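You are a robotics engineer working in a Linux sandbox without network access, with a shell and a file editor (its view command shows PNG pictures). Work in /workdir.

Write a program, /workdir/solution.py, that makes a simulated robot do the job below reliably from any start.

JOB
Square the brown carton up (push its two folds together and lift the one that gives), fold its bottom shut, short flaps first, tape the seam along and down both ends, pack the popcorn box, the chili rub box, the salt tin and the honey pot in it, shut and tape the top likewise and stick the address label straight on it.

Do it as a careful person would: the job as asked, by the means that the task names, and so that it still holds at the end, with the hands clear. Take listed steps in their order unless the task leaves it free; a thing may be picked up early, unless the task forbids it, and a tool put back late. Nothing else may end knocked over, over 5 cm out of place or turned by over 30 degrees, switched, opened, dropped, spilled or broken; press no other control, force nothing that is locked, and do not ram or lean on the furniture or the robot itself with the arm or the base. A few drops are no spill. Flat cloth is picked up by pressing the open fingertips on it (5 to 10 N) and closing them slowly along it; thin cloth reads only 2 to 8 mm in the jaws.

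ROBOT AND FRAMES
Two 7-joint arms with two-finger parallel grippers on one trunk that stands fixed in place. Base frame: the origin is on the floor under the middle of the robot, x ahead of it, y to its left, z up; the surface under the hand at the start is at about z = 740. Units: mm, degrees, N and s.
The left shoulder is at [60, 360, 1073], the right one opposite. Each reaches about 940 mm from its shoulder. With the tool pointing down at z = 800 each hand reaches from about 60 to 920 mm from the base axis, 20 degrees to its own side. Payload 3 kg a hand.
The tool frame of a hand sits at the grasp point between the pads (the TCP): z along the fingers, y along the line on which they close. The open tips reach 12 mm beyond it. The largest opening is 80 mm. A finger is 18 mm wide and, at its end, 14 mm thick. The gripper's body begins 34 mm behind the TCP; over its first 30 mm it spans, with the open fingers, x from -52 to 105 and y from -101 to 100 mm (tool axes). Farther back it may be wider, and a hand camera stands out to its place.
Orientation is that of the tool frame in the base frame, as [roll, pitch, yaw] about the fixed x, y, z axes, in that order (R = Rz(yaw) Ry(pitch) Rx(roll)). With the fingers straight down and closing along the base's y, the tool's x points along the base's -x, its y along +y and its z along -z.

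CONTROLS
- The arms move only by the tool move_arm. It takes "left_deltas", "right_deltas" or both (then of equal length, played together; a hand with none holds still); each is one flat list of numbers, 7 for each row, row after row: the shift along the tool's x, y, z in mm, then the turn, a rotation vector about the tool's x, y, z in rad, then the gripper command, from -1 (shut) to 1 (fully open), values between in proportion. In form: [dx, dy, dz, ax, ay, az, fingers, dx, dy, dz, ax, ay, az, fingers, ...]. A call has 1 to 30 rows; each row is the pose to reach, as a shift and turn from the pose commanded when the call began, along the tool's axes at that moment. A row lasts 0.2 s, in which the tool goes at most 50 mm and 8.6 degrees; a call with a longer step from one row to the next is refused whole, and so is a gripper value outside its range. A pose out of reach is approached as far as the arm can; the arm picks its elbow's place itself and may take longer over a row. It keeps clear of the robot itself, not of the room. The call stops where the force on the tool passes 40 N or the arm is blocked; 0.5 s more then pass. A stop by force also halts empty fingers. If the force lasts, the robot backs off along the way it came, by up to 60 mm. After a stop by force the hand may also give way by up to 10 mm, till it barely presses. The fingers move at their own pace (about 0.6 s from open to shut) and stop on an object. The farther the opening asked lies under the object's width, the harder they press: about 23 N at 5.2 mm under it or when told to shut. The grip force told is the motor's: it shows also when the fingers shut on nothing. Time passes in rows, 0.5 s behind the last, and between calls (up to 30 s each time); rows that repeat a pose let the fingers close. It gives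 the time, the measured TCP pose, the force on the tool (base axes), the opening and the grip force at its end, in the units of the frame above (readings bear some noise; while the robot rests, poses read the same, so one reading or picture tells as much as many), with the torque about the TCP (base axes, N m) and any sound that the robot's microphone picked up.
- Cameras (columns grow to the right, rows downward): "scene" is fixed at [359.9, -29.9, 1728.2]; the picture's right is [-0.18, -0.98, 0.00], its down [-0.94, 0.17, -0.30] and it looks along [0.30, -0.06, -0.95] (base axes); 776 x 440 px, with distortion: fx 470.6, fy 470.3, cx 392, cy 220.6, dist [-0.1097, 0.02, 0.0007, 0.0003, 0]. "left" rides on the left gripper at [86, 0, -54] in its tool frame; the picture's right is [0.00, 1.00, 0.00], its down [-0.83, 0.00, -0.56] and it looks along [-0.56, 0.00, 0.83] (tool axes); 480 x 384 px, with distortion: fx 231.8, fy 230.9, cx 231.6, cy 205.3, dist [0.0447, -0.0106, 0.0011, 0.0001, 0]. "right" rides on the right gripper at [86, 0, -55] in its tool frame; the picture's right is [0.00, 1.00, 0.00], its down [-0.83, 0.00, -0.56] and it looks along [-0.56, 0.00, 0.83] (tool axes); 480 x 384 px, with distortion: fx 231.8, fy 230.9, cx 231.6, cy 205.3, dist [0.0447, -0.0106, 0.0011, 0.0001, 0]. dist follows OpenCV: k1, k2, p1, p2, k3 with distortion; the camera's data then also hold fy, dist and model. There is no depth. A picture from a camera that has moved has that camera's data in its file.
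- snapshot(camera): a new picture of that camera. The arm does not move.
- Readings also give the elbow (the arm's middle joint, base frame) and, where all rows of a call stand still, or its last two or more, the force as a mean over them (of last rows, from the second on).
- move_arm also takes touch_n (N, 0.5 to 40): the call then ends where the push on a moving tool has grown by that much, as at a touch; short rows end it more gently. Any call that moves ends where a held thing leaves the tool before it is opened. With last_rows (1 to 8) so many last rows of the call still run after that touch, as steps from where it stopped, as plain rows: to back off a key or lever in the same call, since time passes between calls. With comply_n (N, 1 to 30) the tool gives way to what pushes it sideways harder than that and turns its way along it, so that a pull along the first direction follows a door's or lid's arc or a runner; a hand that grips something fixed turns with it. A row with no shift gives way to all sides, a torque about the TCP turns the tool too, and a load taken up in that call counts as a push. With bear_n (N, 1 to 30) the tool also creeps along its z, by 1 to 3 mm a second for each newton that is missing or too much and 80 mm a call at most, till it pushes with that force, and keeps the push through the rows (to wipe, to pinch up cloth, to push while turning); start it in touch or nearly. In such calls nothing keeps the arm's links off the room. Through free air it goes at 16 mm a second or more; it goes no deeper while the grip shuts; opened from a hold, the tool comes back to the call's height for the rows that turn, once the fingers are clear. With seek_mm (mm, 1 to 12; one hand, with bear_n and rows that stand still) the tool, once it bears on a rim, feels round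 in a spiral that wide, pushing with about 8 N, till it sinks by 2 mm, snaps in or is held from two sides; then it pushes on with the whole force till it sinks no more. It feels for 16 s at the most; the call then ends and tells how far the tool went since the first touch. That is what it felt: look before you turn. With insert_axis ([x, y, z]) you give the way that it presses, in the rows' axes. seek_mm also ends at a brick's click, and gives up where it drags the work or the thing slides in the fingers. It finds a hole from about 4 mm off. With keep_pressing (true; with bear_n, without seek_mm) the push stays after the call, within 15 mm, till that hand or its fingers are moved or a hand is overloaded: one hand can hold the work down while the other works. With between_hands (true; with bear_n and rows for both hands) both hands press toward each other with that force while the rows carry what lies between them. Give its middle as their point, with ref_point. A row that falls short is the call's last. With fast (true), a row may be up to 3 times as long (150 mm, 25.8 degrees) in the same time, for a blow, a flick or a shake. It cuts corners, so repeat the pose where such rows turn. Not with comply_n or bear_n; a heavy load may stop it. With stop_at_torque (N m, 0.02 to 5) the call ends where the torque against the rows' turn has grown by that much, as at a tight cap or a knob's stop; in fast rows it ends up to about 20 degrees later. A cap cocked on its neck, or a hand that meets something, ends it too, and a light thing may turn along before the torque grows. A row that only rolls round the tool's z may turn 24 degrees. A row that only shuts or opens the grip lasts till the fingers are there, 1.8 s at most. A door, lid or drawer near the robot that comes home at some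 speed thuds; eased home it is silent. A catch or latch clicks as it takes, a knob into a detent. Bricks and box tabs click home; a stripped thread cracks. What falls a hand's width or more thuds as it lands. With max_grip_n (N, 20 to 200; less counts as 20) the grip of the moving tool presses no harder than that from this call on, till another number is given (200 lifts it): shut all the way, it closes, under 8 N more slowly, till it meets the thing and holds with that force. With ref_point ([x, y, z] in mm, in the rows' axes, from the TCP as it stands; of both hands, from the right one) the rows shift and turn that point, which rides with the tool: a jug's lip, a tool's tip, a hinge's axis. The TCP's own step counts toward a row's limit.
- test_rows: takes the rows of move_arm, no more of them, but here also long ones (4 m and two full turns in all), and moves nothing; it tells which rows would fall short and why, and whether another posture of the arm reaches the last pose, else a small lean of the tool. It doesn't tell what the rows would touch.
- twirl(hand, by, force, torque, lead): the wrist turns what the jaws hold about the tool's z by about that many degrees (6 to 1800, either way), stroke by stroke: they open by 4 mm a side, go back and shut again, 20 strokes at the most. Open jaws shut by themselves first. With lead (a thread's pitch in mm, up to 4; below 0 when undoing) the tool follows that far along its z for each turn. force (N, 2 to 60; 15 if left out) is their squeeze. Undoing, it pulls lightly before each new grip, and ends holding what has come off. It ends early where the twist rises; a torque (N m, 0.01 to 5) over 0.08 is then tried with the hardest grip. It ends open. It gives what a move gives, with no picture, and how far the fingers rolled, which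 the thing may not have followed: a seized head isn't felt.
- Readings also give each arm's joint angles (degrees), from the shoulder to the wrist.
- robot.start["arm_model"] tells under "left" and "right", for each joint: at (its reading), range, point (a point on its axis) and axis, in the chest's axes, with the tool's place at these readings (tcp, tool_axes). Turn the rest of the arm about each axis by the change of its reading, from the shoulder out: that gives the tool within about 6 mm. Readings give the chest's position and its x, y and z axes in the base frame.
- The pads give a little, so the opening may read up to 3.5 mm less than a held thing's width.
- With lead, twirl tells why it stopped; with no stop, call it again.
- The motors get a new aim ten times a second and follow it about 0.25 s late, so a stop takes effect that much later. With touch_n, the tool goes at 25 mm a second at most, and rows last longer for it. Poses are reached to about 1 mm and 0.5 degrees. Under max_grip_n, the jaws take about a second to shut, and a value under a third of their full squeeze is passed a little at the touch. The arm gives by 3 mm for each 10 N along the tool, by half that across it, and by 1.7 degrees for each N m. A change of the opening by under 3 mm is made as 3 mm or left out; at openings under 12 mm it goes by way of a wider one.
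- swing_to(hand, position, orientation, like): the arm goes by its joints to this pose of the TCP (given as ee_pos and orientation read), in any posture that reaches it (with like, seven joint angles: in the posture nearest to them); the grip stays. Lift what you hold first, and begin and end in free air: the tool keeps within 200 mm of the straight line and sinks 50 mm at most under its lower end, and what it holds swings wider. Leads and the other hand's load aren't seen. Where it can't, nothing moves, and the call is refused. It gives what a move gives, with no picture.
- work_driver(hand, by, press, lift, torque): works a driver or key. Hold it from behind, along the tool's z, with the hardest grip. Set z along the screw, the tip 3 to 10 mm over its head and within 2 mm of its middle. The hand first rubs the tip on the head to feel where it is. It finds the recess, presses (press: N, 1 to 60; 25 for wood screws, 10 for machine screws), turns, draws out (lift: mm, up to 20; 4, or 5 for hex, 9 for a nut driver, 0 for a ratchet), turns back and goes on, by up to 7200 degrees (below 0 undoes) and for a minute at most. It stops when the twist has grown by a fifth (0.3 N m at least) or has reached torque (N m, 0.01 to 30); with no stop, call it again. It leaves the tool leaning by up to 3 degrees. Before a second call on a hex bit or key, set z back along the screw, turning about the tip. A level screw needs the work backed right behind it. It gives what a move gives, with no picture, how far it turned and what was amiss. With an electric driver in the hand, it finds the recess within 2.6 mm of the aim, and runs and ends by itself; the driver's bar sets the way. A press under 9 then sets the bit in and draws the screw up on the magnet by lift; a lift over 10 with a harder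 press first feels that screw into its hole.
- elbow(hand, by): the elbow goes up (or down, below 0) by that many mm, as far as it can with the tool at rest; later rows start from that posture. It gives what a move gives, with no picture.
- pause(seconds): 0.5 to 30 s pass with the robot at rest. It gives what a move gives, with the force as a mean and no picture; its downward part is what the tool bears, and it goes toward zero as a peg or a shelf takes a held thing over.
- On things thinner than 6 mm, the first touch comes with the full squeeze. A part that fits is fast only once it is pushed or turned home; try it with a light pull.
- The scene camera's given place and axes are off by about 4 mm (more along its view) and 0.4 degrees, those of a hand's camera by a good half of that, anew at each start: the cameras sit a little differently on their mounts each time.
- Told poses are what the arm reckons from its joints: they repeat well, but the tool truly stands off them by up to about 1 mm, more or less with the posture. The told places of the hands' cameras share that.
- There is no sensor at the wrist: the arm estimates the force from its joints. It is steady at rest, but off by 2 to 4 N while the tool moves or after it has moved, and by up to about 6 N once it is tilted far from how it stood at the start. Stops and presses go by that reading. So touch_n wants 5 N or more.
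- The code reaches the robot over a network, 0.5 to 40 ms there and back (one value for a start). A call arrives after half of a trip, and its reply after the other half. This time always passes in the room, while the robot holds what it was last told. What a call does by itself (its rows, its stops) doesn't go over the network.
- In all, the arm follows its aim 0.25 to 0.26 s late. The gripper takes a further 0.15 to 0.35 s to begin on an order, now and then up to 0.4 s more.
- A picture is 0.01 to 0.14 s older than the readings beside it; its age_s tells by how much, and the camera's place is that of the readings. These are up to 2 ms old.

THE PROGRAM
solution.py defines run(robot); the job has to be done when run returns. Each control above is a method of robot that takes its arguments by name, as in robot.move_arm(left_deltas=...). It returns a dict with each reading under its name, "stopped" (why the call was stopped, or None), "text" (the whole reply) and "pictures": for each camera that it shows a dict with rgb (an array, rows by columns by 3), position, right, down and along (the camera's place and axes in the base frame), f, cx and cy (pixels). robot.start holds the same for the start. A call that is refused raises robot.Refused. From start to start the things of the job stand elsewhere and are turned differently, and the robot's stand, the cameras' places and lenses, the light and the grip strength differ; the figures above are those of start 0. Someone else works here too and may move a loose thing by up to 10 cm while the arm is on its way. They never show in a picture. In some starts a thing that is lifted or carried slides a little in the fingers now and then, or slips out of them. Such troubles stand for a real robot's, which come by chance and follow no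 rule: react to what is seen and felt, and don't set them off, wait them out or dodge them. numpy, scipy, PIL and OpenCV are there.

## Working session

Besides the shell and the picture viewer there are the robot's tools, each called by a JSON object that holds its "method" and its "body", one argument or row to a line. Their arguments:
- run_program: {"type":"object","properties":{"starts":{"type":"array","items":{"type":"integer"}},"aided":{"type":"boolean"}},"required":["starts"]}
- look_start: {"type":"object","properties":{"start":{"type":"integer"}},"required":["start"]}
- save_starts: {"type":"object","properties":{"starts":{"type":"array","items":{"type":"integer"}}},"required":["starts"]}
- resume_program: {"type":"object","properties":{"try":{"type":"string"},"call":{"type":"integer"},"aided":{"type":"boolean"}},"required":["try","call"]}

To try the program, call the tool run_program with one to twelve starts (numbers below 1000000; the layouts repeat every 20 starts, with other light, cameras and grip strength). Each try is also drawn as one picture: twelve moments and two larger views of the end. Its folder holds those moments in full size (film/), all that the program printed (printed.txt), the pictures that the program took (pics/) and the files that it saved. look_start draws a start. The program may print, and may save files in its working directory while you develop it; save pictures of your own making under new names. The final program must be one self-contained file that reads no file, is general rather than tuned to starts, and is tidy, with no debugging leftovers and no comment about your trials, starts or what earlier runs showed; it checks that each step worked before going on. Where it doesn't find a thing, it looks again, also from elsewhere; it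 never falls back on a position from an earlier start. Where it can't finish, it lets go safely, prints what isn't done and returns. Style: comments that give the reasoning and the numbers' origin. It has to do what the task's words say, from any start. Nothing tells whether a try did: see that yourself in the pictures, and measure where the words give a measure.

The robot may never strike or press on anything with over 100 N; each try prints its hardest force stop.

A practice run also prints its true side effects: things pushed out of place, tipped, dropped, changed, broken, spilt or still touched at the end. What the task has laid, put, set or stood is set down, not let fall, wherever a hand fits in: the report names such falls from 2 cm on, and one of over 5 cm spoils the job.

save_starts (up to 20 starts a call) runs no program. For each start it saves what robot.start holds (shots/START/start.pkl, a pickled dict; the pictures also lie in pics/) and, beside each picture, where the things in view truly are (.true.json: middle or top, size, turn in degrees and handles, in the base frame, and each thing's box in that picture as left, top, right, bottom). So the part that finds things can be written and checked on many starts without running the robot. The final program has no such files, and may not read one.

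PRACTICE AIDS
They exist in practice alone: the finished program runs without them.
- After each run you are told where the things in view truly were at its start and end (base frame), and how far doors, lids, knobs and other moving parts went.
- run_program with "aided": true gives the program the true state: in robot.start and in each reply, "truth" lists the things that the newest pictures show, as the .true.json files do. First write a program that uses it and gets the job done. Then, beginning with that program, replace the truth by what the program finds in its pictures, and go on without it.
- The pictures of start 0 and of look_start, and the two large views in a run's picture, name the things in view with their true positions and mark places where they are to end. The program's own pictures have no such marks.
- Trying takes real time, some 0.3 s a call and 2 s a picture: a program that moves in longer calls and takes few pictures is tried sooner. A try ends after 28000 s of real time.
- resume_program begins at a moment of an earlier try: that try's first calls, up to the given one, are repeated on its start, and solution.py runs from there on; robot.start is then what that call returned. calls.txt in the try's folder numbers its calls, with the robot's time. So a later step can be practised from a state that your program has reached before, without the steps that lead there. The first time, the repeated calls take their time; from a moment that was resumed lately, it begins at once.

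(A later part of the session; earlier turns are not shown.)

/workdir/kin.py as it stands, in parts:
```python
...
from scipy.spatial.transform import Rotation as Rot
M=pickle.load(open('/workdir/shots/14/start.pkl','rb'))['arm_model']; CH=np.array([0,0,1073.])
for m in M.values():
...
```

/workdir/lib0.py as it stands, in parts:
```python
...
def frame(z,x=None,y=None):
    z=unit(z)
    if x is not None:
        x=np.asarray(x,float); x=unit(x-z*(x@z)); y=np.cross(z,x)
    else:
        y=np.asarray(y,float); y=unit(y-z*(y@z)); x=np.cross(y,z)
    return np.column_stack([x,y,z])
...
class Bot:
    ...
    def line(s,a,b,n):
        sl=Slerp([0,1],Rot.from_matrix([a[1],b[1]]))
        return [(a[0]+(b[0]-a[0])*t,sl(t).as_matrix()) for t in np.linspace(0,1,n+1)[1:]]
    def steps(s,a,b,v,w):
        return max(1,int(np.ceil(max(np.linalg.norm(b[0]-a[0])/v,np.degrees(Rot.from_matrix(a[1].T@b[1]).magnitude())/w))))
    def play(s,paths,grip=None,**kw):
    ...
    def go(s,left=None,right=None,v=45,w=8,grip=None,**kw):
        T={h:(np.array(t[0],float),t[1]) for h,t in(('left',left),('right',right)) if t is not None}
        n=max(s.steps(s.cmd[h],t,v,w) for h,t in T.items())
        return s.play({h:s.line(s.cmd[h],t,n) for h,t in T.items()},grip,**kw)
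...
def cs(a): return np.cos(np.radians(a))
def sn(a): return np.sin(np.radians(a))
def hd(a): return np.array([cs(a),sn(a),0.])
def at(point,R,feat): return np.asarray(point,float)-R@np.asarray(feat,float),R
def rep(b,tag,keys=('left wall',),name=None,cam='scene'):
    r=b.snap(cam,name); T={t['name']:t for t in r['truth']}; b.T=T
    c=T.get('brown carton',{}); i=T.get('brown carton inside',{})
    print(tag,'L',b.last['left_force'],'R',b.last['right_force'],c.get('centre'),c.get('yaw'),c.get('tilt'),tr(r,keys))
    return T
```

```bash
cd /workdir
cat >> lib0.py <<'E'
def _via(s,keys,n=3,grip=None,**kw):
    """keys: dict hand-> list of poses; equal length"""
    P={h:[] for h in keys}; cur={h:s.cmd[h] for h in keys}
    for i in range(len(next(iter(keys.values())))):
        m=max([n]+[s.steps(cur[h],keys[h][i],45,8) for h in keys])
        for h in keys: P[h]+=s.line(cur[h],keys[h][i],m); cur[h]=keys[h][i]
    return s.play(P,grip,**kw)
Bot.via=_via
E
cat > solution.py <<'E'
import sys; sys.path.insert(0,'/workdir')
from lib0 import *
def run(robot):
    b=Bot(robot)
    u=hd(-90); A=np.array([640,-282,740.])-110*u
    def L(du,lean=0,h=0):
        R=frame(sn(lean)*u-cs(lean)*Z,x=-u); return at(A+u*(du-1)+Z*(1.5+18*sn(lean)+h),R,[-9,0,12])
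    def R1(th,du,h=0):
        return at(A+u*(221+150*cs(th)+du)+Z*(2+150*(sn(th)-sn(2))+h),frame(-Z,x=-u),[9,0,12])
    def R2(th,du,lean=12,h=0):
        R=frame(-sn(lean)*u-cs(lean)*Z,y=-u)
        top=7+150*sn(th); low=top-80*sn(lean)
        return at(A+u*(221+150*cs(th)+du+max(0,-(top-low)*cs(th)/sn(th)))+Z*(low+h),R,[0,-40,12])
    b.go(left=L(-15,h=90),right=R1(2,15,90),grip={'left':0.25,'right':0.25})
    b.go(left=L(-15),right=R1(2,15),v=25)
    b.go(left=L(15),right=R1(2,-15),v=5); print(b.last['left_force'])
    ths=[5,10,20,30,40,47]; e=[15,14,9,5,3,2]
    b.via({'left':[L(x) for x in e],'right':[R1(t,-x,-3) for t,x in zip(ths,e)]}); rep(b,'open')
    b.via({'left':[L(0)]*4,'right':[R1(30,0),R1(15,4),R1(10,20),R1(10,20,70)]},2); rep(b,'rel')
    b.go(right=R2(12,15,h=50),grip={'right':1}); b.go(right=R2(12,15),v=15)
    for ths in ([12,20,30,42],[50,58,66,74]):
        b.via({'left':[L(2,np.interp(t,[30,66],[0,28])) for t in ths],'right':[R2(t,-2,12,np.interp(t,[12,20,60,74],[2,3,2,-3])) for t in ths]}); rep(b,f'th{ths[-1]}',name=f's{ths[-1]}')
    b.go(left=L(-30,28,100),v=25); b.go(left=L(-150,28,200)); rep(b,'left off')
    t0=74
    for t in (90,105,115,122):
        b.via({'right':[R2(x,-1,12,-3) for x in np.linspace(t0,t,6)[1:]]},1); t0=t; rep(b,f'th{t}',name=f's{t}')
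    b.via({'right':[R2(x,2,12,3) for x in np.linspace(t0,90,8)[1:]]+[R2(90,20,12,15),R2(90,50,12,30)]},1); rep(b,'released',name='srel')
E
```

```text
(no output)
```

{"method": "resume_program", "body": {
  "try": "011_start14",
  "call": 14,
  "aided": true
}}

```text
start 14: the program ran to its end; ended at 60 s after 26 calls; force stops 0; side effects: none; picture: runs/014_start14/film.png
truly, at the start (base frame, mm): brown carton middle [629.0, -185.0, 742.0], turned -90.0 degrees; popcorn box middle [700.0, 32.0, 771.0], turned -90.0 degrees; brown carton inside top [581.0, -185.0, 818.0], turned -90.0 degrees; chili rub box middle [700.0, 138.0, 768.0], turned -90.0 degrees; salt tin middle [796.0, 35.0, 772.0], turned -90.0 degrees; honey pot middle [796.0, 135.0, 775.0], turned -90.0 degrees; address label middle [537.0, 60.0, 815.0], turned -90.0 degrees; brown carton back wall middle [629.0, -335.0, 751.0], turned to 178.0 degrees (shut 90.0, open 0.0); brown carton back bottom flap middle [537.0, -335.0, 751.0], turned to 0.0 degrees (shut 90.0, open 0.0); brown carton back top flap middle [720.0, -335.0, 751.0], turned to 0.0 degrees (shut 90.0, open 0.0); brown carton front bottom flap middle [537.0, -185.0, 742.0], turned to 0.0 degrees (shut 90.0, open 0.0); label feeder middle [563.0, 60.0, 777.0], turned -90.0 degrees; brown carton left bottom flap middle [541.0, -150.0, 748.0], turned to 0.0 degrees (shut 90.0, open 0.0); brown carton left wall middle [629.0, -150.0, 748.0], turned to 2.0 degrees (shut 90.0, open 0.0); brown carton front top flap middle [720.0, -185.0, 742.0], turned to 0.0 degrees (shut 90.0, open 0.0); red tape gun middle [659.0, -559.0, 769.0], turned 0.0 degrees
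truly, at the end (base frame, mm): brown carton middle [642.0, -211.0, 742.0], turned -90.0 degrees; popcorn box middle [700.0, 32.0, 771.0], turned -90.0 degrees; brown carton inside top [595.0, -211.0, 818.0], turned -90.0 degrees; chili rub box middle [700.0, 138.0, 768.0], turned -90.0 degrees; salt tin middle [796.0, 35.0, 772.0], turned -90.0 degrees; honey pot middle [796.0, 135.0, 775.0], turned -90.0 degrees; address label middle [537.0, 60.0, 815.0], turned -90.0 degrees; brown carton back wall middle [642.0, -348.0, 808.0], turned to 155.5 degrees (shut 90.0, open 0.0); brown carton back bottom flap middle [550.0, -347.0, 808.0], turned to 0.0 degrees (shut 90.0, open 0.0); brown carton back top flap middle [733.0, -348.0, 808.0], turned to 0.0 degrees (shut 90.0, open 0.0); brown carton right bottom flap middle [554.0, -390.0, 773.0], turned to -0.0 degrees (shut 90.0, open 0.0); label feeder middle [563.0, 60.0, 777.0], turned -90.0 degrees; brown carton left wall middle [642.0, -169.0, 777.0], turned to 24.5 degrees (shut 90.0, open 0.0); gift board middle [748.0, 85.0, 746.0], turned -90.0 degrees; brown carton left bottom flap middle [555.0, -168.0, 777.0], turned to 0.0 degrees (shut 90.0, open 0.0); brown carton left top flap middle [730.0, -169.0, 777.0], turned to 0.0 degrees (shut 90.0, open 0.0)
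truly, parts that move: brown carton back wall turns from 90 (shut) to 0 (open) degrees: 178 at the start, 104.1 to 178 on the way, 155.5 at the end; brown carton back bottom flap turns from 90 (shut) to 0 (open) degrees: 0 at the start, 0 to 0 on the way, 0 at the end; brown carton back top flap turns from 90 (shut) to 0 (open) degrees: 0 at the start, 0 to 0 on the way, 0 at the end; brown carton front bottom flap turns from 90 (shut) to 0 (open) degrees: 0 at the start, 0 to 0.1 on the way, 0.1 at the end; brown carton left bottom flap turns from 90 (shut) to 0 (open) degrees: 0 at the start, 0 to 0 on the way, 0 at the end; brown carton left wall turns from 90 (shut) to 0 (open) degrees: 2 at the start, 2 to 75.9 on the way, 24.5 at the end; brown carton front top flap turns from 90 (shut) to 0 (open) degrees: 0 at the start, 0 to 0.4 on the way, 0.4 at the end; brown carton left top flap turns from 90 (shut) to 0 (open) degrees: 0 at the start, 0 to 0 on the way, 0 at the end
[-2.6, 29.4, 5.2]
open L [0.5, 3.9, 0.0] R [-2.2, -9.2, 4.2] [641.0, -282.0, 742.0] -90.0 0 C left wall:48.1
rel L [0.3, -0.3, -0.6] R [-2.7, -0.8, 0.1] [640.0, -282.0, 742.0] -90.0 0 C left wall:14.9
th42 L [0.3, 2.6, -1.7] R [-3.7, -5.6, 2.2] [641.0, -282.0, 743.0] -90.0 1 C left wall:42.5
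th74 L [0.2, 1.9, -5.0] R [-4.1, -5.9, 10.9] [641.0, -282.0, 745.0] -90.0 2 C left wall:75.9
left off L [-0.1, -1.5, -0.5] R [-1.9, -2.2, 1.4] [642.0, -211.0, 742.0] -90.0 0 C left wall:24.5
th90 L [-0.1, -1.6, -0.5] R [-1.9, -2.6, 1.5] [642.0, -211.0, 742.0] -90.0 0 C left wall:24.5
th105 L [-0.1, -1.6, -0.7] R [-1.8, -1.8, 0.1] [642.0, -211.0, 742.0] -90.0 0 C left wall:24.5
th115 L [0.2, -1.9, -0.8] R [-1.4, -1.6, 0.6] [642.0, -211.0, 742.0] -90.0 0 C left wall:24.5
th122 L [0.1, -2.0, -0.5] R [-2.0, -2.9, 0.7] [642.0, -211.0, 742.0] -90.0 0 C left wall:24.5
released L [0.3, -1.4, -0.6] R [-1.5, -0.4, 1.2] [642.0, -211.0, 742.0] -90.0 0 C left wall:24.5
```

```bash
cd /workdir; grep -n snapshot runs/014_start14/calls.txt | head -5; cat > solution.py <<'E'
import sys; sys.path.insert(0,'/workdir')
from lib0 import *
def run(robot):
    b=Bot(robot)
    u=hd(-90); A=np.array([640,-282,740.])-110*u
    def L(th,du=0,lean=15,h=0):
        du+=min(0,70*cs(th)/sn(th)-26.5)
        R=frame(sn(lean)*u-cs(lean)*Z,x=-u); return at(A+u*(du-1)+Z*(1.5+18*sn(lean)+h),R,[-9,0,12])
    def R2(th,du,lean=12,h=0):
        R=frame(-sn(lean)*u-cs(lean)*Z,y=-u)
        top=7+150*sn(th); low=top-80*sn(lean)
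        return at(A+u*(221+150*cs(th)+du+max(0,-(top-low)*cs(th)/sn(th)))+Z*(low+h),R,[0,-40,12])
    b.go(left=L(10),right=R2(12,15,h=50),grip={'right':1}); b.go(right=R2(12,15),v=15)
    def sweep(t0,t1,du,h):
        ts=np.linspace(t0,t1,int(abs(t1-t0)/4)+2)
        b.via({'left':[L(t,du) for t in ts],'right':[R2(t,-du,12,h) for t in ts]},1)
    t0=12
    for top,wait in((76,0),(76,25),(88,0),(94,0),(104,0)):
        sweep(t0,top,2,1)
        if wait: robot.pause(seconds=wait)
        rep(b,f'top{top}',name=f'top{top}')
        sweep(top,18,-1,3); t0=18
        b.go(right=R2(18,30,12,3)); rep(b,'  rel')
        b.go(right=R2(18,30,12,130)); rep(b,'  rel2'); 
        b.go(right=R2(60,30,12,40)); b.go(right=R2(50,20,12,0),v=20); sweep(50,18,-3,1)
E
sed -i 's/        sweep(top,18,-1,3); t0=18/        sweep(top,35,-1,3); t0=35/; /R2(18,30,12,3)/d; s/        b.go(right=R2(18,30,12,130)); rep(b,.  rel2.); /        b.go(right=R2(35,40,12,3),v=10); b.go(right=R2(35,40,12,80),v=10); rep(b,"  rel")/; s/        b.go(right=R2(60,30,12,40)).*/        b.go(right=R2(30,20,12,0),v=20); t0=30/' solution.py; tail -9 solution.py
```

```text
9:9 13.2 s snapshot
14:14 24.2 s snapshot
19:19 34.4 s snapshot
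21:21 36.6 s snapshot
25:25 43.8 s snapshot
        b.via({'left':[L(t,du) for t in ts],'right':[R2(t,-du,12,h) for t in ts]},1)
    t0=12
    for top,wait in((76,0),(76,25),(88,0),(94,0),(104,0)):
        sweep(t0,top,2,1)
        if wait: robot.pause(seconds=wait)
        rep(b,f'top{top}',name=f'top{top}')
        sweep(top,35,-1,3); t0=35
        b.go(right=R2(35,40,12,3),v=10); b.go(right=R2(35,40,12,80),v=10); rep(b,"  rel")
        b.go(right=R2(30,20,12,0),v=20); t0=30
```

{"method": "resume_program", "body": {
  "try": "014_start14",
  "call": 21,
  "aided": true
}}

```text
start 14: the program ran to its end; ended at 130 s after 38 calls; force stops 0; side effects: parcel back is still touched; parcel left is still touched; picture: runs/015_start14/film.png
truly, at the start (base frame, mm): brown carton middle [629.0, -185.0, 742.0], turned -90.0 degrees; popcorn box middle [700.0, 32.0, 771.0], turned -90.0 degrees; brown carton inside top [581.0, -185.0, 818.0], turned -90.0 degrees; chili rub box middle [700.0, 138.0, 768.0], turned -90.0 degrees; salt tin middle [796.0, 35.0, 772.0], turned -90.0 degrees; honey pot middle [796.0, 135.0, 775.0], turned -90.0 degrees; address label middle [537.0, 60.0, 815.0], turned -90.0 degrees; brown carton back wall middle [629.0, -335.0, 751.0], turned to 178.0 degrees (shut 90.0, open 0.0); brown carton back bottom flap middle [537.0, -335.0, 751.0], turned to 0.0 degrees (shut 90.0, open 0.0); brown carton back top flap middle [720.0, -335.0, 751.0], turned to 0.0 degrees (shut 90.0, open 0.0); brown carton front bottom flap middle [537.0, -185.0, 742.0], turned to 0.0 degrees (shut 90.0, open 0.0); label feeder middle [563.0, 60.0, 777.0], turned -90.0 degrees; brown carton left bottom flap middle [541.0,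 -150.0, 748.0], turned to 0.0 degrees (shut 90.0, open 0.0); brown carton left wall middle [629.0, -150.0, 748.0], turned to 2.0 degrees (shut 90.0, open 0.0); brown carton front top flap middle [720.0, -185.0, 742.0], turned to 0.0 degrees (shut 90.0, open 0.0); red tape gun middle [659.0, -559.0, 769.0], turned 0.0 degrees
truly, at the end (base frame, mm): brown carton middle [644.0, -281.0, 742.0], turned -90.0 degrees; popcorn box middle [700.0, 32.0, 771.0], turned -90.0 degrees; brown carton inside top [597.0, -281.0, 819.0], turned -90.0 degrees; chili rub box middle [700.0, 138.0, 768.0], turned -90.0 degrees; salt tin middle [796.0, 35.0, 772.0], turned -90.0 degrees; honey pot middle [796.0, 135.0, 775.0], turned -90.0 degrees; address label middle [537.0, 60.0, 815.0], turned -90.0 degrees; brown carton right wall middle [644.0, -457.0, 780.0], turned to 30.1 degrees (shut 90.0, open 0.0); brown carton left wall middle [645.0, -235.0, 783.0], turned to 30.1 degrees (shut 90.0, open 0.0); brown carton back wall middle [644.0, -411.0, 821.0], turned to 149.9 degrees (shut 90.0, open 0.0); brown carton right bottom flap middle [557.0, -457.0, 780.0], turned to -0.0 degrees (shut 90.0, open 0.0); brown carton right top flap middle [731.0, -457.0, 780.0], turned to -0.0 degrees (shut 90.0, open 0.0); brown carton left bottom flap middle [557.0, -235.0, 783.0], turned to 0.0 degrees (shut 90.0, open 0.0); brown carton left top flap middle [732.0, -235.0, 783.0], turned to 0.0 degrees (shut 90.0, open 0.0); brown carton back bottom flap middle [553.0, -410.0, 821.0], turned to 0.0 degrees (shut 90.0, open 0.0); brown carton back top flap middle [736.0, -411.0, 821.0], turned to 0.0 degrees (shut 90.0, open 0.0)
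truly, parts that move: brown carton back wall turns from 90 (shut) to 0 (open) degrees: 178 at the start, 73.5 to 178 on the way, 149.9 at the end; brown carton back bottom flap turns from 90 (shut) to 0 (open) degrees: 0 at the start, 0 to 0 on the way, 0 at the end; brown carton back top flap turns from 90 (shut) to 0 (open) degrees: 0 at the start, 0 to 0 on the way, 0 at the end; brown carton front bottom flap turns from 90 (shut) to 0 (open) degrees: 0 at the start, 0 to 0.1 on the way, 0.1 at the end; brown carton left bottom flap turns from 90 (shut) to 0 (open) degrees: 0 at the start, 0 to 0 on the way, 0 at the end; brown carton left wall turns from 90 (shut) to 0 (open) degrees: 2 at the start, 2 to 106.5 on the way, 30.1 at the end; brown carton front top flap turns from 90 (shut) to 0 (open) degrees: 0 at the start, 0 to 0.1 on the way, 0.1 at the end; brown carton left top flap turns from 90 (shut) to 0 (open) degrees: 0 at the start, 0 to 0 on the way, 0 at the end
top76 L [-0.7, 5.2, 4.9] R [-2.2, -8.4, 1.1] [643.0, -284.0, 742.0] -90.0 0 C left wall:76.8
  rel L [-0.5, -1.9, -0.2] R [-2.2, -1.7, 0.4] [643.0, -281.0, 742.0] -90.0 0 C left wall:25.7
top76 L [-0.4, 4.6, 0.5] R [-5.8, -11.3, 13.9] [644.0, -279.0, 742.0] -90.0 0 C left wall:72.9
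  rel L [0.2, -0.9, 2.3] R [-3.8, 0.6, -0.4] [643.0, -279.0, 742.0] -90.0 0 C left wall:26.2
top88 L [-1.4, 6.5, 3.9] R [-4.2, -9.0, 19.1] [644.0, -280.0, 742.0] -90.0 0 C left wall:86.0
  rel L [-0.2, -1.0, -0.8] R [-2.6, -0.9, 0.1] [643.0, -282.0, 742.0] -90.0 0 C left wall:30.6
top94 L [-1.4, 3.3, 2.3] R [-1.8, -5.5, 0.9] [643.0, -292.0, 742.0] -90.0 0 C left wall:99.3
  rel L [0.5, -1.8, -0.8] R [-1.1, -0.6, 0.9] [643.0, -281.0, 742.0] -90.0 0 C left wall:36.0
top104 L [-0.2, 3.7, -1.3] R [-1.7, -6.5, 0.9] [644.0, -286.0, 742.0] -90.0 0 C left wall:106.5
  rel L [-0.8, -2.1, -1.2] R [-2.7, 0.3, 0.0] [644.0, -284.0, 742.0] -90.0 0 C left wall:36.2
```

```bash
cd /workdir; ls; cat lib0.py; cat solution.py
```

```text
__pycache__
kin.py
lib0.py
mont.py
pics
runs
search.py
sheet.py
shots
solution.py
start0
v
vis0.py
import numpy as np, json, pickle
from scipy.spatial.transform import Rotation as Rot, Slerp
from PIL import Image
def unit(v):
    v=np.asarray(v,float); return v/np.linalg.norm(v)
def frame(z,x=None,y=None):
    z=unit(z)
    if x is not None:
        x=np.asarray(x,float); x=unit(x-z*(x@z)); y=np.cross(z,x)
    else:
        y=np.asarray(y,float); y=unit(y-z*(y@z)); x=np.cross(y,z)
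    return np.column_stack([x,y,z])
DOWN=frame([0,0,-1],x=[-1,0,0])
def rz(a): return Rot.from_euler('z',a,degrees=True).as_matrix()
def rax(ax,a): return Rot.from_rotvec(unit(ax)*np.radians(a)).as_matrix()
class Bot:
    def __init__(s,robot):
        s.r=robot; s.last=robot.start; s.cmd={}; s.g={}
        for h in('left','right'):
            s.cmd[h]=s.meas(h); s.g[h]=s.last[h+'_width']/40-1
            s.g[h]=float(np.clip(s.g[h],-1,1))
    def meas(s,h):
        return np.array(s.last[h+'_ee_pos'],float),Rot.from_euler('xyz',s.last[h+'_orientation'],degrees=True).as_matrix()
    def line(s,a,b,n):
        sl=Slerp([0,1],Rot.from_matrix([a[1],b[1]]))
        return [(a[0]+(b[0]-a[0])*t,sl(t).as_matrix()) for t in np.linspace(0,1,n+1)[1:]]
    def steps(s,a,b,v,w):
        return max(1,int(np.ceil(max(np.linalg.norm(b[0]-a[0])/v,np.degrees(Rot.from_matrix(a[1].T@b[1]).magnitude())/w))))
    def play(s,paths,grip=None,**kw):
        n=max(len(p) for p in paths.values())
        for k in range(0,n,30):
            args={}
            for h,P in paths.items():
                P=P+[P[-1]]*(n-len(P)); p0,R0=s.cmd[h]; rows=[]
                if grip and h in grip: s.g[h]=grip[h]
                for p,R in P[k:k+30]:
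                    rows+=list(R0.T@(p-p0))+list(Rot.from_matrix(R0.T@R).as_rotvec())+[s.g[h]]
                args[h+'_deltas']=[float(x) for x in rows]; s.cmd[h]=P[k:k+30][-1]
            s.last=s.r.move_arm(**args,**kw)
            if s.last['stopped']:
                print('STOP',s.last['stopped'])
                for h in paths: s.cmd[h]=s.meas(h)
                break
        return s.last
    def go(s,left=None,right=None,v=45,w=8,grip=None,**kw):
        T={h:(np.array(t[0],float),t[1]) for h,t in(('left',left),('right',right)) if t is not None}
        n=max(s.steps(s.cmd[h],t,v,w) for h,t in T.items())
        return s.play({h:s.line(s.cmd[h],t,n) for h,t in T.items()},grip,**kw)
    def snap(s,cam,name=None):
        r=s.r.snapshot(camera=cam); p=r['pictures'][cam]
        if name:
            Image.fromarray(p['rgb']).save(name+'.png'); pickle.dump((p,r.get('truth')),open(name+'.pkl','wb'))
        return r
    def lookpose(s,eye,at,up):
        """tool pose that puts the camera at eye looking at at; picture's down ~ up arg"""
        al=unit(np.array(at,float)-eye); dn=np.array(up,float); dn=unit(dn-al*(dn@al)); rt=np.cross(dn,al)
        Ct=np.column_stack([[0,1,0],[-0.8269,0,-0.5624],[-0.5624,0,0.8269]])
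        R=np.column_stack([rt,dn,al])@Ct.T
        R=Rot.from_matrix(R).as_matrix()
        return np.array(eye,float)-R@np.array([86,0,-55.]),R
def _grip(s,h,g,n=4,**kw):
    return s.play({h:[s.cmd[h]]*n},{h:g},**kw)
Bot.grip=_grip
def st(r,h): return f"{h[0]} p={r[h+'_ee_pos']} o={r[h+'_orientation']} F={r[h+'_force']} T={r[h+'_ft_torque']} w={r[h+'_width']}"
def tr(r,keys=None):
    out=[]
    for t in r.get('truth') or []:
        n=t['name'].replace('brown carton','C')
        if keys and not any(k in n for k in keys): continue
        out.append(f"{n}:{t['now']:.1f}" if 'now' in t else f"{n}@{t.get('centre',t.get('top'))} y{t.get('yaw')} t{t.get('tilt')}")
    return '; '.join(out)
Z=np.array([0,0,1.])
def cs(a): return np.cos(np.radians(a))
def sn(a): return np.sin(np.radians(a))
def hd(a): return np.array([cs(a),sn(a),0.])
def at(point,R,feat): return np.asarray(point,float)-R@np.asarray(feat,float),R
def rep(b,tag,keys=('left wall',),name=None,cam='scene'):
    r=b.snap(cam,name); T={t['name']:t for t in r['truth']}; b.T=T
    c=T.get('brown carton',{}); i=T.get('brown carton inside',{})
    print(tag,'L',b.last['left_force'],'R',b.last['right_force'],c.get('centre'),c.get('yaw'),c.get('tilt'),tr(r,keys))
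    return T
def _via(s,keys,n=3,grip=None,**kw):
    """keys: dict hand-> list of poses; equal length"""
    P={h:[] for h in keys}; cur={h:s.cmd[h] for h in keys}
    for i in range(len(next(iter(keys.values())))):
        m=max([n]+[s.steps(cur[h],keys[h][i],45,8) for h in keys])
        for h in keys: P[h]+=s.line(cur[h],keys[h][i],m); cur[h]=keys[h][i]
    return s.play(P,grip,**kw)
Bot.via=_via
import sys; sys.path.insert(0,'/workdir')
from lib0 import *
def run(robot):
    b=Bot(robot)
    u=hd(-90); A=np.array([640,-282,740.])-110*u
    def L(th,du=0,lean=15,h=0):
        du+=min(0,70*cs(th)/sn(th)-26.5)
        R=frame(sn(lean)*u-cs(lean)*Z,x=-u); return at(A+u*(du-1)+Z*(1.5+18*sn(lean)+h),R,[-9,0,12])
    def R2(th,du,lean=12,h=0):
        R=frame(-sn(lean)*u-cs(lean)*Z,y=-u)
        top=7+150*sn(th); low=top-80*sn(lean)
        return at(A+u*(221+150*cs(th)+du+max(0,-(top-low)*cs(th)/sn(th)))+Z*(low+h),R,[0,-40,12])
    b.go(left=L(10),right=R2(12,15,h=50),grip={'right':1}); b.go(right=R2(12,15),v=15)
    def sweep(t0,t1,du,h):
        ts=np.linspace(t0,t1,int(abs(t1-t0)/4)+2)
        b.via({'left':[L(t,du) for t in ts],'right':[R2(t,-du,12,h) for t in ts]},1)
    t0=12
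    for top,wait in((76,0),(76,25),(88,0),(94,0),(104,0)):
        sweep(t0,top,2,1)
        if wait: robot.pause(seconds=wait)
        rep(b,f'top{top}',name=f'top{top}')
        sweep(top,35,-1,3); t0=35
        b.go(right=R2(35,40,12,3),v=10); b.go(right=R2(35,40,12,80),v=10); rep(b,"  rel")
        b.go(right=R2(30,20,12,0),v=20); t0=30
```

```bash
cd /workdir; ls runs; ls v | head -80; cat vis0.py; cat kin.py; cat mont.py
```

```text
002_start1
003_start14
004_start14
005_start14
006_start14
007_start14
008_start14
009_start14
010_start14
011_start14
012_start14
013_start14
014_start14
015_start14
m1.png
m2.png
s0.png
s1.png
s2.png
s3.png
sheet0.png
sheet12.png
sheet18.png
sheet6.png
import numpy as np, cv2, pickle, json
from PIL import Image
def project(p,P):
    P=np.asarray(P,float); d=P-np.asarray(p['position']); z=d@np.asarray(p['along']); x=d@np.asarray(p['right'])/z; y=d@np.asarray(p['down'])/z
    k1,k2,p1,p2,k3=p['dist']; r=x*x+y*y; k=1+r*(k1+r*(k2+r*k3))
    u=x*k+2*p1*x*y+p2*(r+2*x*x); v=y*k+p1*(r+2*y*y)+2*p2*x*y
    out=np.stack([p['f']*u+p['cx'],p['fy']*v+p['cy']],-1); out[(z<=0)|(r>2.5)]=-1000
    return out
def ray(p,uv):
    K=np.array([[p['f'],0,p['cx']],[0,p['fy'],p['cy']],[0,0,1]])
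    q=cv2.undistortPoints(np.asarray(uv,float).reshape(-1,1,2),K,np.asarray(p['dist'],float)).reshape(-1,2)
    return q[:,:1]*p['right']+q[:,1:]*p['down']+p['along']
def ortho(p,o,a,b,na,nb,s=1.0,grid=0):
    """image col along a, row along b, origin o at top-left, s mm per px"""
    i,j=np.meshgrid(np.arange(int(na/s)),np.arange(int(nb/s)))
    P=np.asarray(o,float)+i[...,None]*s*np.asarray(a,float)+j[...,None]*s*np.asarray(b,float)
    uv=project(p,P).astype(np.float32)
    im=cv2.remap(p['rgb'],uv[...,0],uv[...,1],cv2.INTER_CUBIC)
    if grid:
        for g in range(0,int(na),grid):
            for h in range(0,int(nb),grid):
                cv2.circle(im,(int(g/s),int(h/s)),1,(0,255,255),-1)
    return im
def loadpic(png):
    p=json.load(open(png[:-4]+'.json')); p={k:(np.array(v) if isinstance(v,list) else v) for k,v in p.items()}; p['rgb']=np.array(Image.open(png).convert('RGB')); return p
import numpy as np, pickle
from scipy.spatial.transform import Rotation as Rot
M=pickle.load(open('/workdir/shots/14/start.pkl','rb'))['arm_model']; CH=np.array([0,0,1073.])
for m in M.values():
    for k in('axis','point','at','range','tcp','tool_axes'): m[k]=np.array(m[k],float)
    m['axis']/=np.linalg.norm(m['axis'],axis=1)[:,None]
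    m['K']=np.array([[[0,-a[2],a[1]],[a[2],0,-a[0]],[-a[1],a[0],0]] for a in m['axis']]); m['K2']=m['K']@m['K']
I3=np.eye(3)
def fk(h,q,full=False):
    m=M[h]; R=I3; t=np.zeros(3); pts=[]; ax=[]
    a=np.radians(q-m['at']); Rs=I3+np.sin(a)[:,None,None]*m['K']+(1-np.cos(a))[:,None,None]*m['K2']
    for i in range(7):
        p=m['point'][i]; w=R@p+t; pts.append(w); ax.append(R@m['axis'][i])
        R=R@Rs[i]; t=w-R@p
    P=R@m['tcp']+t+CH; Q=R@m['tool_axes'].T
    return (P,Q,np.array(pts)+CH,np.array(ax)) if full else (P,Q)
def rv(R):
    v=np.array([R[2,1]-R[1,2],R[0,2]-R[2,0],R[1,0]-R[0,1]])/2; s=np.linalg.norm(v); c=(np.trace(R)-1)/2
    return v*(np.arctan2(s,c)/s) if s>1e-9 else v
def ik(h,p,R,q0=None,it=60,k=0.15):
    m=M[h]; lo,hi=m['range'].T; q=np.array(m['at'] if q0 is None else q0,float); mid=(lo+hi)/2; half=(hi-lo)/2
    for i in range(it):
        P,Q,pts,ax=fk(h,q,True); e=np.r_[p-P,200*rv(R@Q.T)]; n=np.linalg.norm(e)
        J=np.vstack([np.cross(ax,P-pts).T,200*ax.T]); Ji=J.T@np.linalg.inv(J@J.T+100*np.eye(6))
        g=-k*((q-mid)/half)**5 if i<it-6 else np.zeros(7)
        dq=Ji@(e*min(1,80/(n+1e-9)))+(np.eye(7)-Ji@J)@g
        q=np.clip(q+np.degrees(dq),lo,hi)
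    return q,n
def margin(h,q):
    lo,hi=M[h]['range'].T; return np.minimum(q-lo,hi-q).min()
import sys
from PIL import Image, ImageDraw
# usage: mont.py out cols scale files...
out,cols,sc=sys.argv[1],int(sys.argv[2]),float(sys.argv[3]); fs=sys.argv[4:]
ims=[Image.open(f).convert('RGB') for f in fs]
ims=[i.resize((int(i.width*sc),int(i.height*sc)),Image.LANCZOS) for i in ims]
w=max(i.width for i in ims);h=max(i.height for i in ims)
W=Image.new('RGB',(w*cols,h*((len(ims)+cols-1)//cols)))
for k,(i,f) in enumerate(zip(ims,fs)):
    ImageDraw.Draw(i).text((3,3),f.split('/')[-1],fill=(255,0,0)); W.paste(i,((k%cols)*w,(k//cols)*h))
W.save(out)
```

View /workdir/start0/pics/000_scene.png

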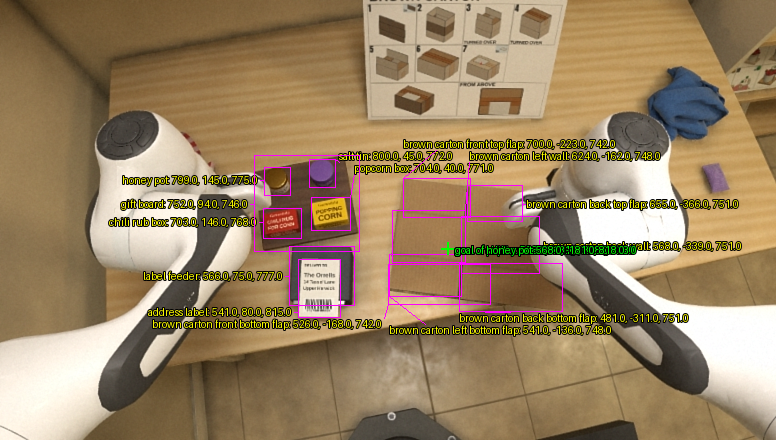

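```bash
cd /workdir; ls runs/015_start14 runs/015_start14/film runs/014_start14; cat runs/014_start14/calls.txt | head -40; python3 -c "
import pickle,json
for t in json.load(open('shots/14/pics/000_scene.true.json')): print(t)
" | head -50; ls shots/14 shots/14/pics
```

```text
runs/014_start14:
calls.txt
film
film.png
pics
printed.txt
s105.pkl
s105.png
s115.pkl
s115.png
s122.pkl
s122.png
s42.pkl
s42.png
s74.pkl
s74.png
s90.pkl
s90.png
solution.py
srel.pkl
srel.png

runs/015_start14:
calls.txt
film
film.png
pics
printed.txt
solution.py
top104.pkl
top104.png
top76.pkl
top76.png
top88.pkl
top88.png
top94.pkl
top94.png

runs/015_start14/film:
00_24s.png
01_37s.png
02_45s.png
03_52s.png
04_82s.png
05_89s.png
06_94s.png
07_101s.png
08_107s.png
09_121s.png
10_129s.png
11_130s.png
1 1.9 s move_arm
2 3.6 s move_arm
3 6.0 s move_arm
4 6.9 s move_arm
5 8.7 s move_arm
6 9.6 s move_arm
7 11.9 s move_arm
8 13.2 s move_arm
9 13.2 s snapshot
10 16.8 s move_arm
11 18.3 s move_arm
12 22.2 s move_arm
13 24.1 s move_arm
14 24.2 s snapshot
15 27.1 s move_arm
16 28.5 s move_arm
17 30.2 s move_arm
18 34.4 s move_arm
19 34.4 s snapshot
20 36.5 s move_arm
21 36.6 s snapshot
22 39.5 s move_arm
23 40.9 s move_arm
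24 43.8 s move_arm
25 43.8 s snapshot
26 47.0 s move_arm
27 47.0 s snapshot
28 48.8 s move_arm
29 50.2 s move_arm
30 50.3 s snapshot
31 51.8 s move_arm
32 51.9 s snapshot
33 53.6 s move_arm
34 53.6 s snapshot
35 55.4 s move_arm
36 55.4 s snapshot
37 57.2 s move_arm
38 57.2 s snapshot
39 59.8 s move_arm
40 59.8 s snapshot
time_s
things
shots/14:
pics
start.pkl

shots/14/pics:
000_left.json
000_left.png
000_left.true.json
000_right.json
000_right.png
000_right.true.json
000_scene.json
000_scene.png
000_scene.true.json
```

```bash
cd /workdir; python3 mont.py v/m1.png 2 0.9 runs/015_start14/top88.png runs/015_start14/top104.png runs/015_start14/film/09_121s.png runs/015_start14/film/11_130s.png; python3 -c "
import pickle,json
for t in json.load(open('shots/14/pics/000_scene.true.json'))['things']: print({k:v for k,v in t.items() if k!='box'})
"; ls runs/002_start1 runs/003_start14
```

```text
{'name': 'brown carton', 'centre': [629.0, -185.0, 742.0], 'size': [220.0, 106.0, 4.0], 'yaw': -90.0, 'tilt': 0, 'foot_top_z': [740.0, 743.0]}
{'name': 'popcorn box', 'centre': [700.0, 32.0, 771.0], 'size': [72.0, 50.0, 38.0], 'yaw': -90.0, 'tilt': 0, 'foot_top_z': [752.0, 790.0]}
{'name': 'brown carton inside', 'top': [581.0, -185.0, 818.0], 'size': [208.0, 138.0], 'yaw': -90.0}
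{'name': 'chili rub box', 'centre': [700.0, 138.0, 768.0], 'size': [72.0, 46.0, 32.0], 'yaw': -90.0, 'tilt': 0, 'foot_top_z': [752.0, 784.0]}
{'name': 'salt tin', 'centre': [796.0, 35.0, 772.0], 'size': [53.0, 53.0, 40.0], 'yaw': -90.0, 'tilt': 0, 'foot_top_z': [752.0, 792.0]}
{'name': 'honey pot', 'centre': [796.0, 135.0, 775.0], 'size': [49.0, 49.0, 46.0], 'yaw': -90.0, 'tilt': 0, 'foot_top_z': [752.0, 798.0]}
{'name': 'address label', 'centre': [537.0, 60.0, 815.0], 'size': [76.0, 114.0, 0.0], 'yaw': -90.0, 'tilt': 0, 'foot_top_z': [814.0, 816.0]}
{'name': 'brown carton back wall', 'centre': [629.0, -335.0, 751.0], 'moves': 'turns', 'axis': [-1.0, 0.0, 0.0], 'pivot': [629.0, -445.0, 749.0], 'now': 178.0, 'shut_open': [90.0, 0.0]}
{'name': 'brown carton back bottom flap', 'centre': [537.0, -335.0, 751.0], 'handles': [[508.0, -370.0, 751.0]], 'moves': 'turns', 'axis': [0.0, -1.0, 0.0], 'pivot': [575.0, -335.0, 751.0], 'now': 0.0, 'shut_open': [90.0, 0.0]}
{'name': 'brown carton back top flap', 'centre': [720.0, -335.0, 751.0], 'handles': [[750.0, -335.0, 751.0]], 'moves': 'turns', 'axis': [0.0, 1.0, 0.0], 'pivot': [682.0, -335.0, 751.0], 'now': 0.0, 'shut_open': [90.0, 0.0]}
{'name': 'brown carton front bottom flap', 'centre': [537.0, -185.0, 742.0], 'handles': [[507.0, -149.0, 742.0]], 'moves': 'turns', 'axis': [0.0, 1.0, 0.0], 'pivot': [575.0, -185.0, 742.0], 'now': 0.0, 'shut_open': [90.0, 0.0]}
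{'name': 'label feeder', 'centre': [563.0, 60.0, 777.0], 'size': [120.0, 118.0, 75.0], 'yaw': -90.0, 'tilt': 0, 'foot_top_z': [740.0, 815.0]}
{'name': 'brown carton left bottom flap', 'centre': [541.0, -150.0, 748.0], 'handles': [[511.0, -174.0, 749.0]], 'moves': 'turns', 'axis': [0.0, -1.0, 0.03], 'pivot': [579.0, -150.0, 748.0], 'now': 0.0, 'shut_open': [90.0, 0.0]}
{'name': 'brown carton left wall', 'centre': [629.0, -150.0, 748.0], 'moves': 'turns', 'axis': [-1.0, 0.0, 0.0], 'pivot': [629.0, -225.0, 749.0], 'now': 2.0, 'shut_open': [90.0, 0.0]}
{'name': 'brown carton front top flap', 'centre': [720.0, -185.0, 742.0], 'handles': [[750.0, -185.0, 742.0]], 'moves': 'turns', 'axis': [0.0, -1.0, 0.0], 'pivot': [682.0, -185.0, 742.0], 'now': 0.0, 'shut_open': [90.0, 0.0]}
{'name': 'red tape gun', 'centre': [659.0, -559.0, 769.0], 'size': [307.0, 125.0, 58.0], 'yaw': 0.0, 'tilt': 0, 'foot_top_z': [740.0, 798.0], 'handles': [[565.0, -577.0, 769.0]]}
runs/002_start1:
pics

runs/003_start14:
a_gun0.pkl
a_gun0.png
a_gun1.pkl
a_gun1.png
a_gun2.pkl
a_gun2.png
a_gun3.pkl
a_gun3.png
a_gun4.pkl
a_gun4.png
a_lab0.pkl
a_lab0.png
a_lab1.pkl
a_lab1.png
a_lab2.pkl
a_lab2.png
a_scene.pkl
a_scene.png
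a_sign0.pkl
a_sign0.png
a_sign1.pkl
a_sign1.png
a_sign2.pkl
a_sign2.png
a_sign3.pkl
a_sign3.png
calls.txt
film
film.png
pics
printed.txt
solution.py
```

View /workdir/v/m1.png

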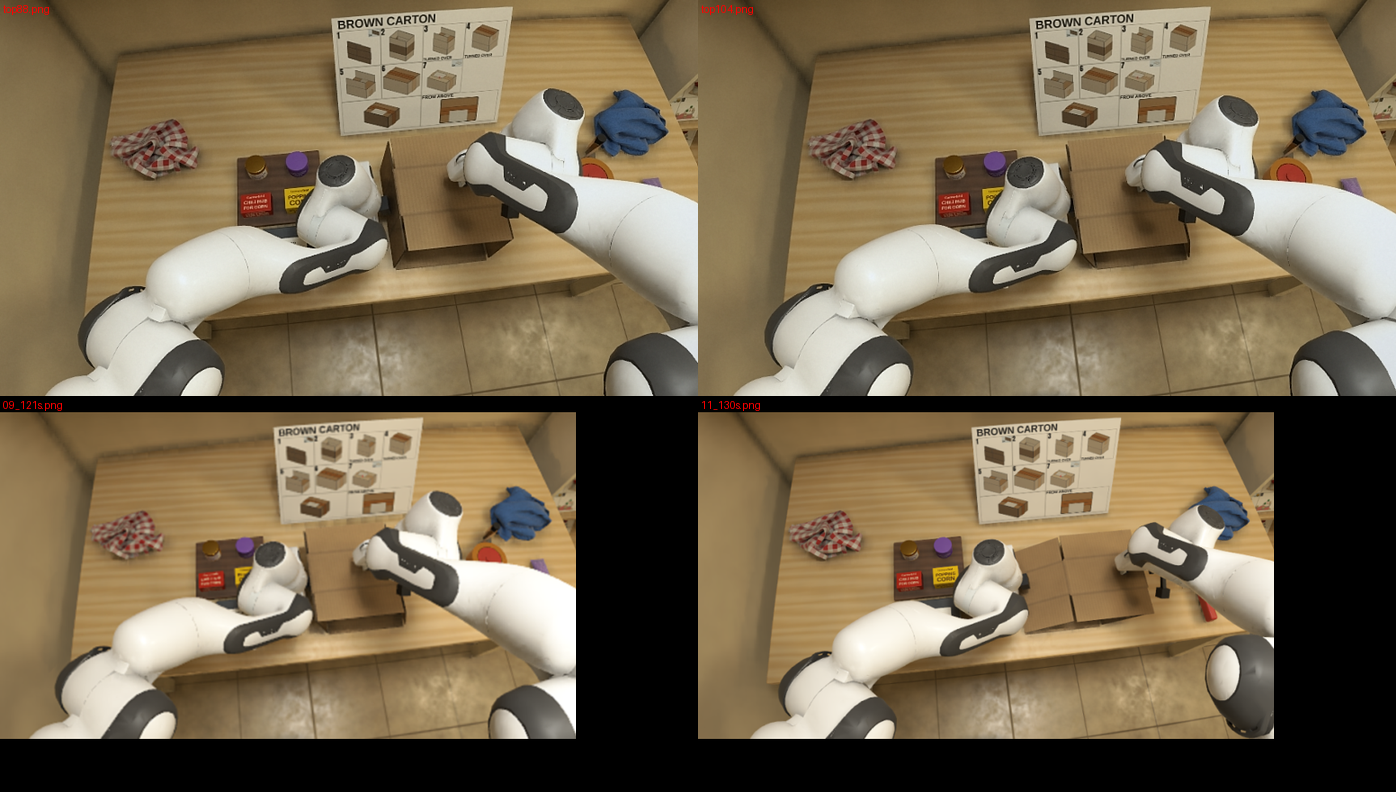

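```bash
cd /workdir; python3 mont.py v/m1.png 2 1.6 runs/003_start14/a_sign0.png runs/003_start14/a_sign1.png runs/003_start14/a_sign2.png runs/003_start14/a_sign3.png
```

```text
(no output)
```

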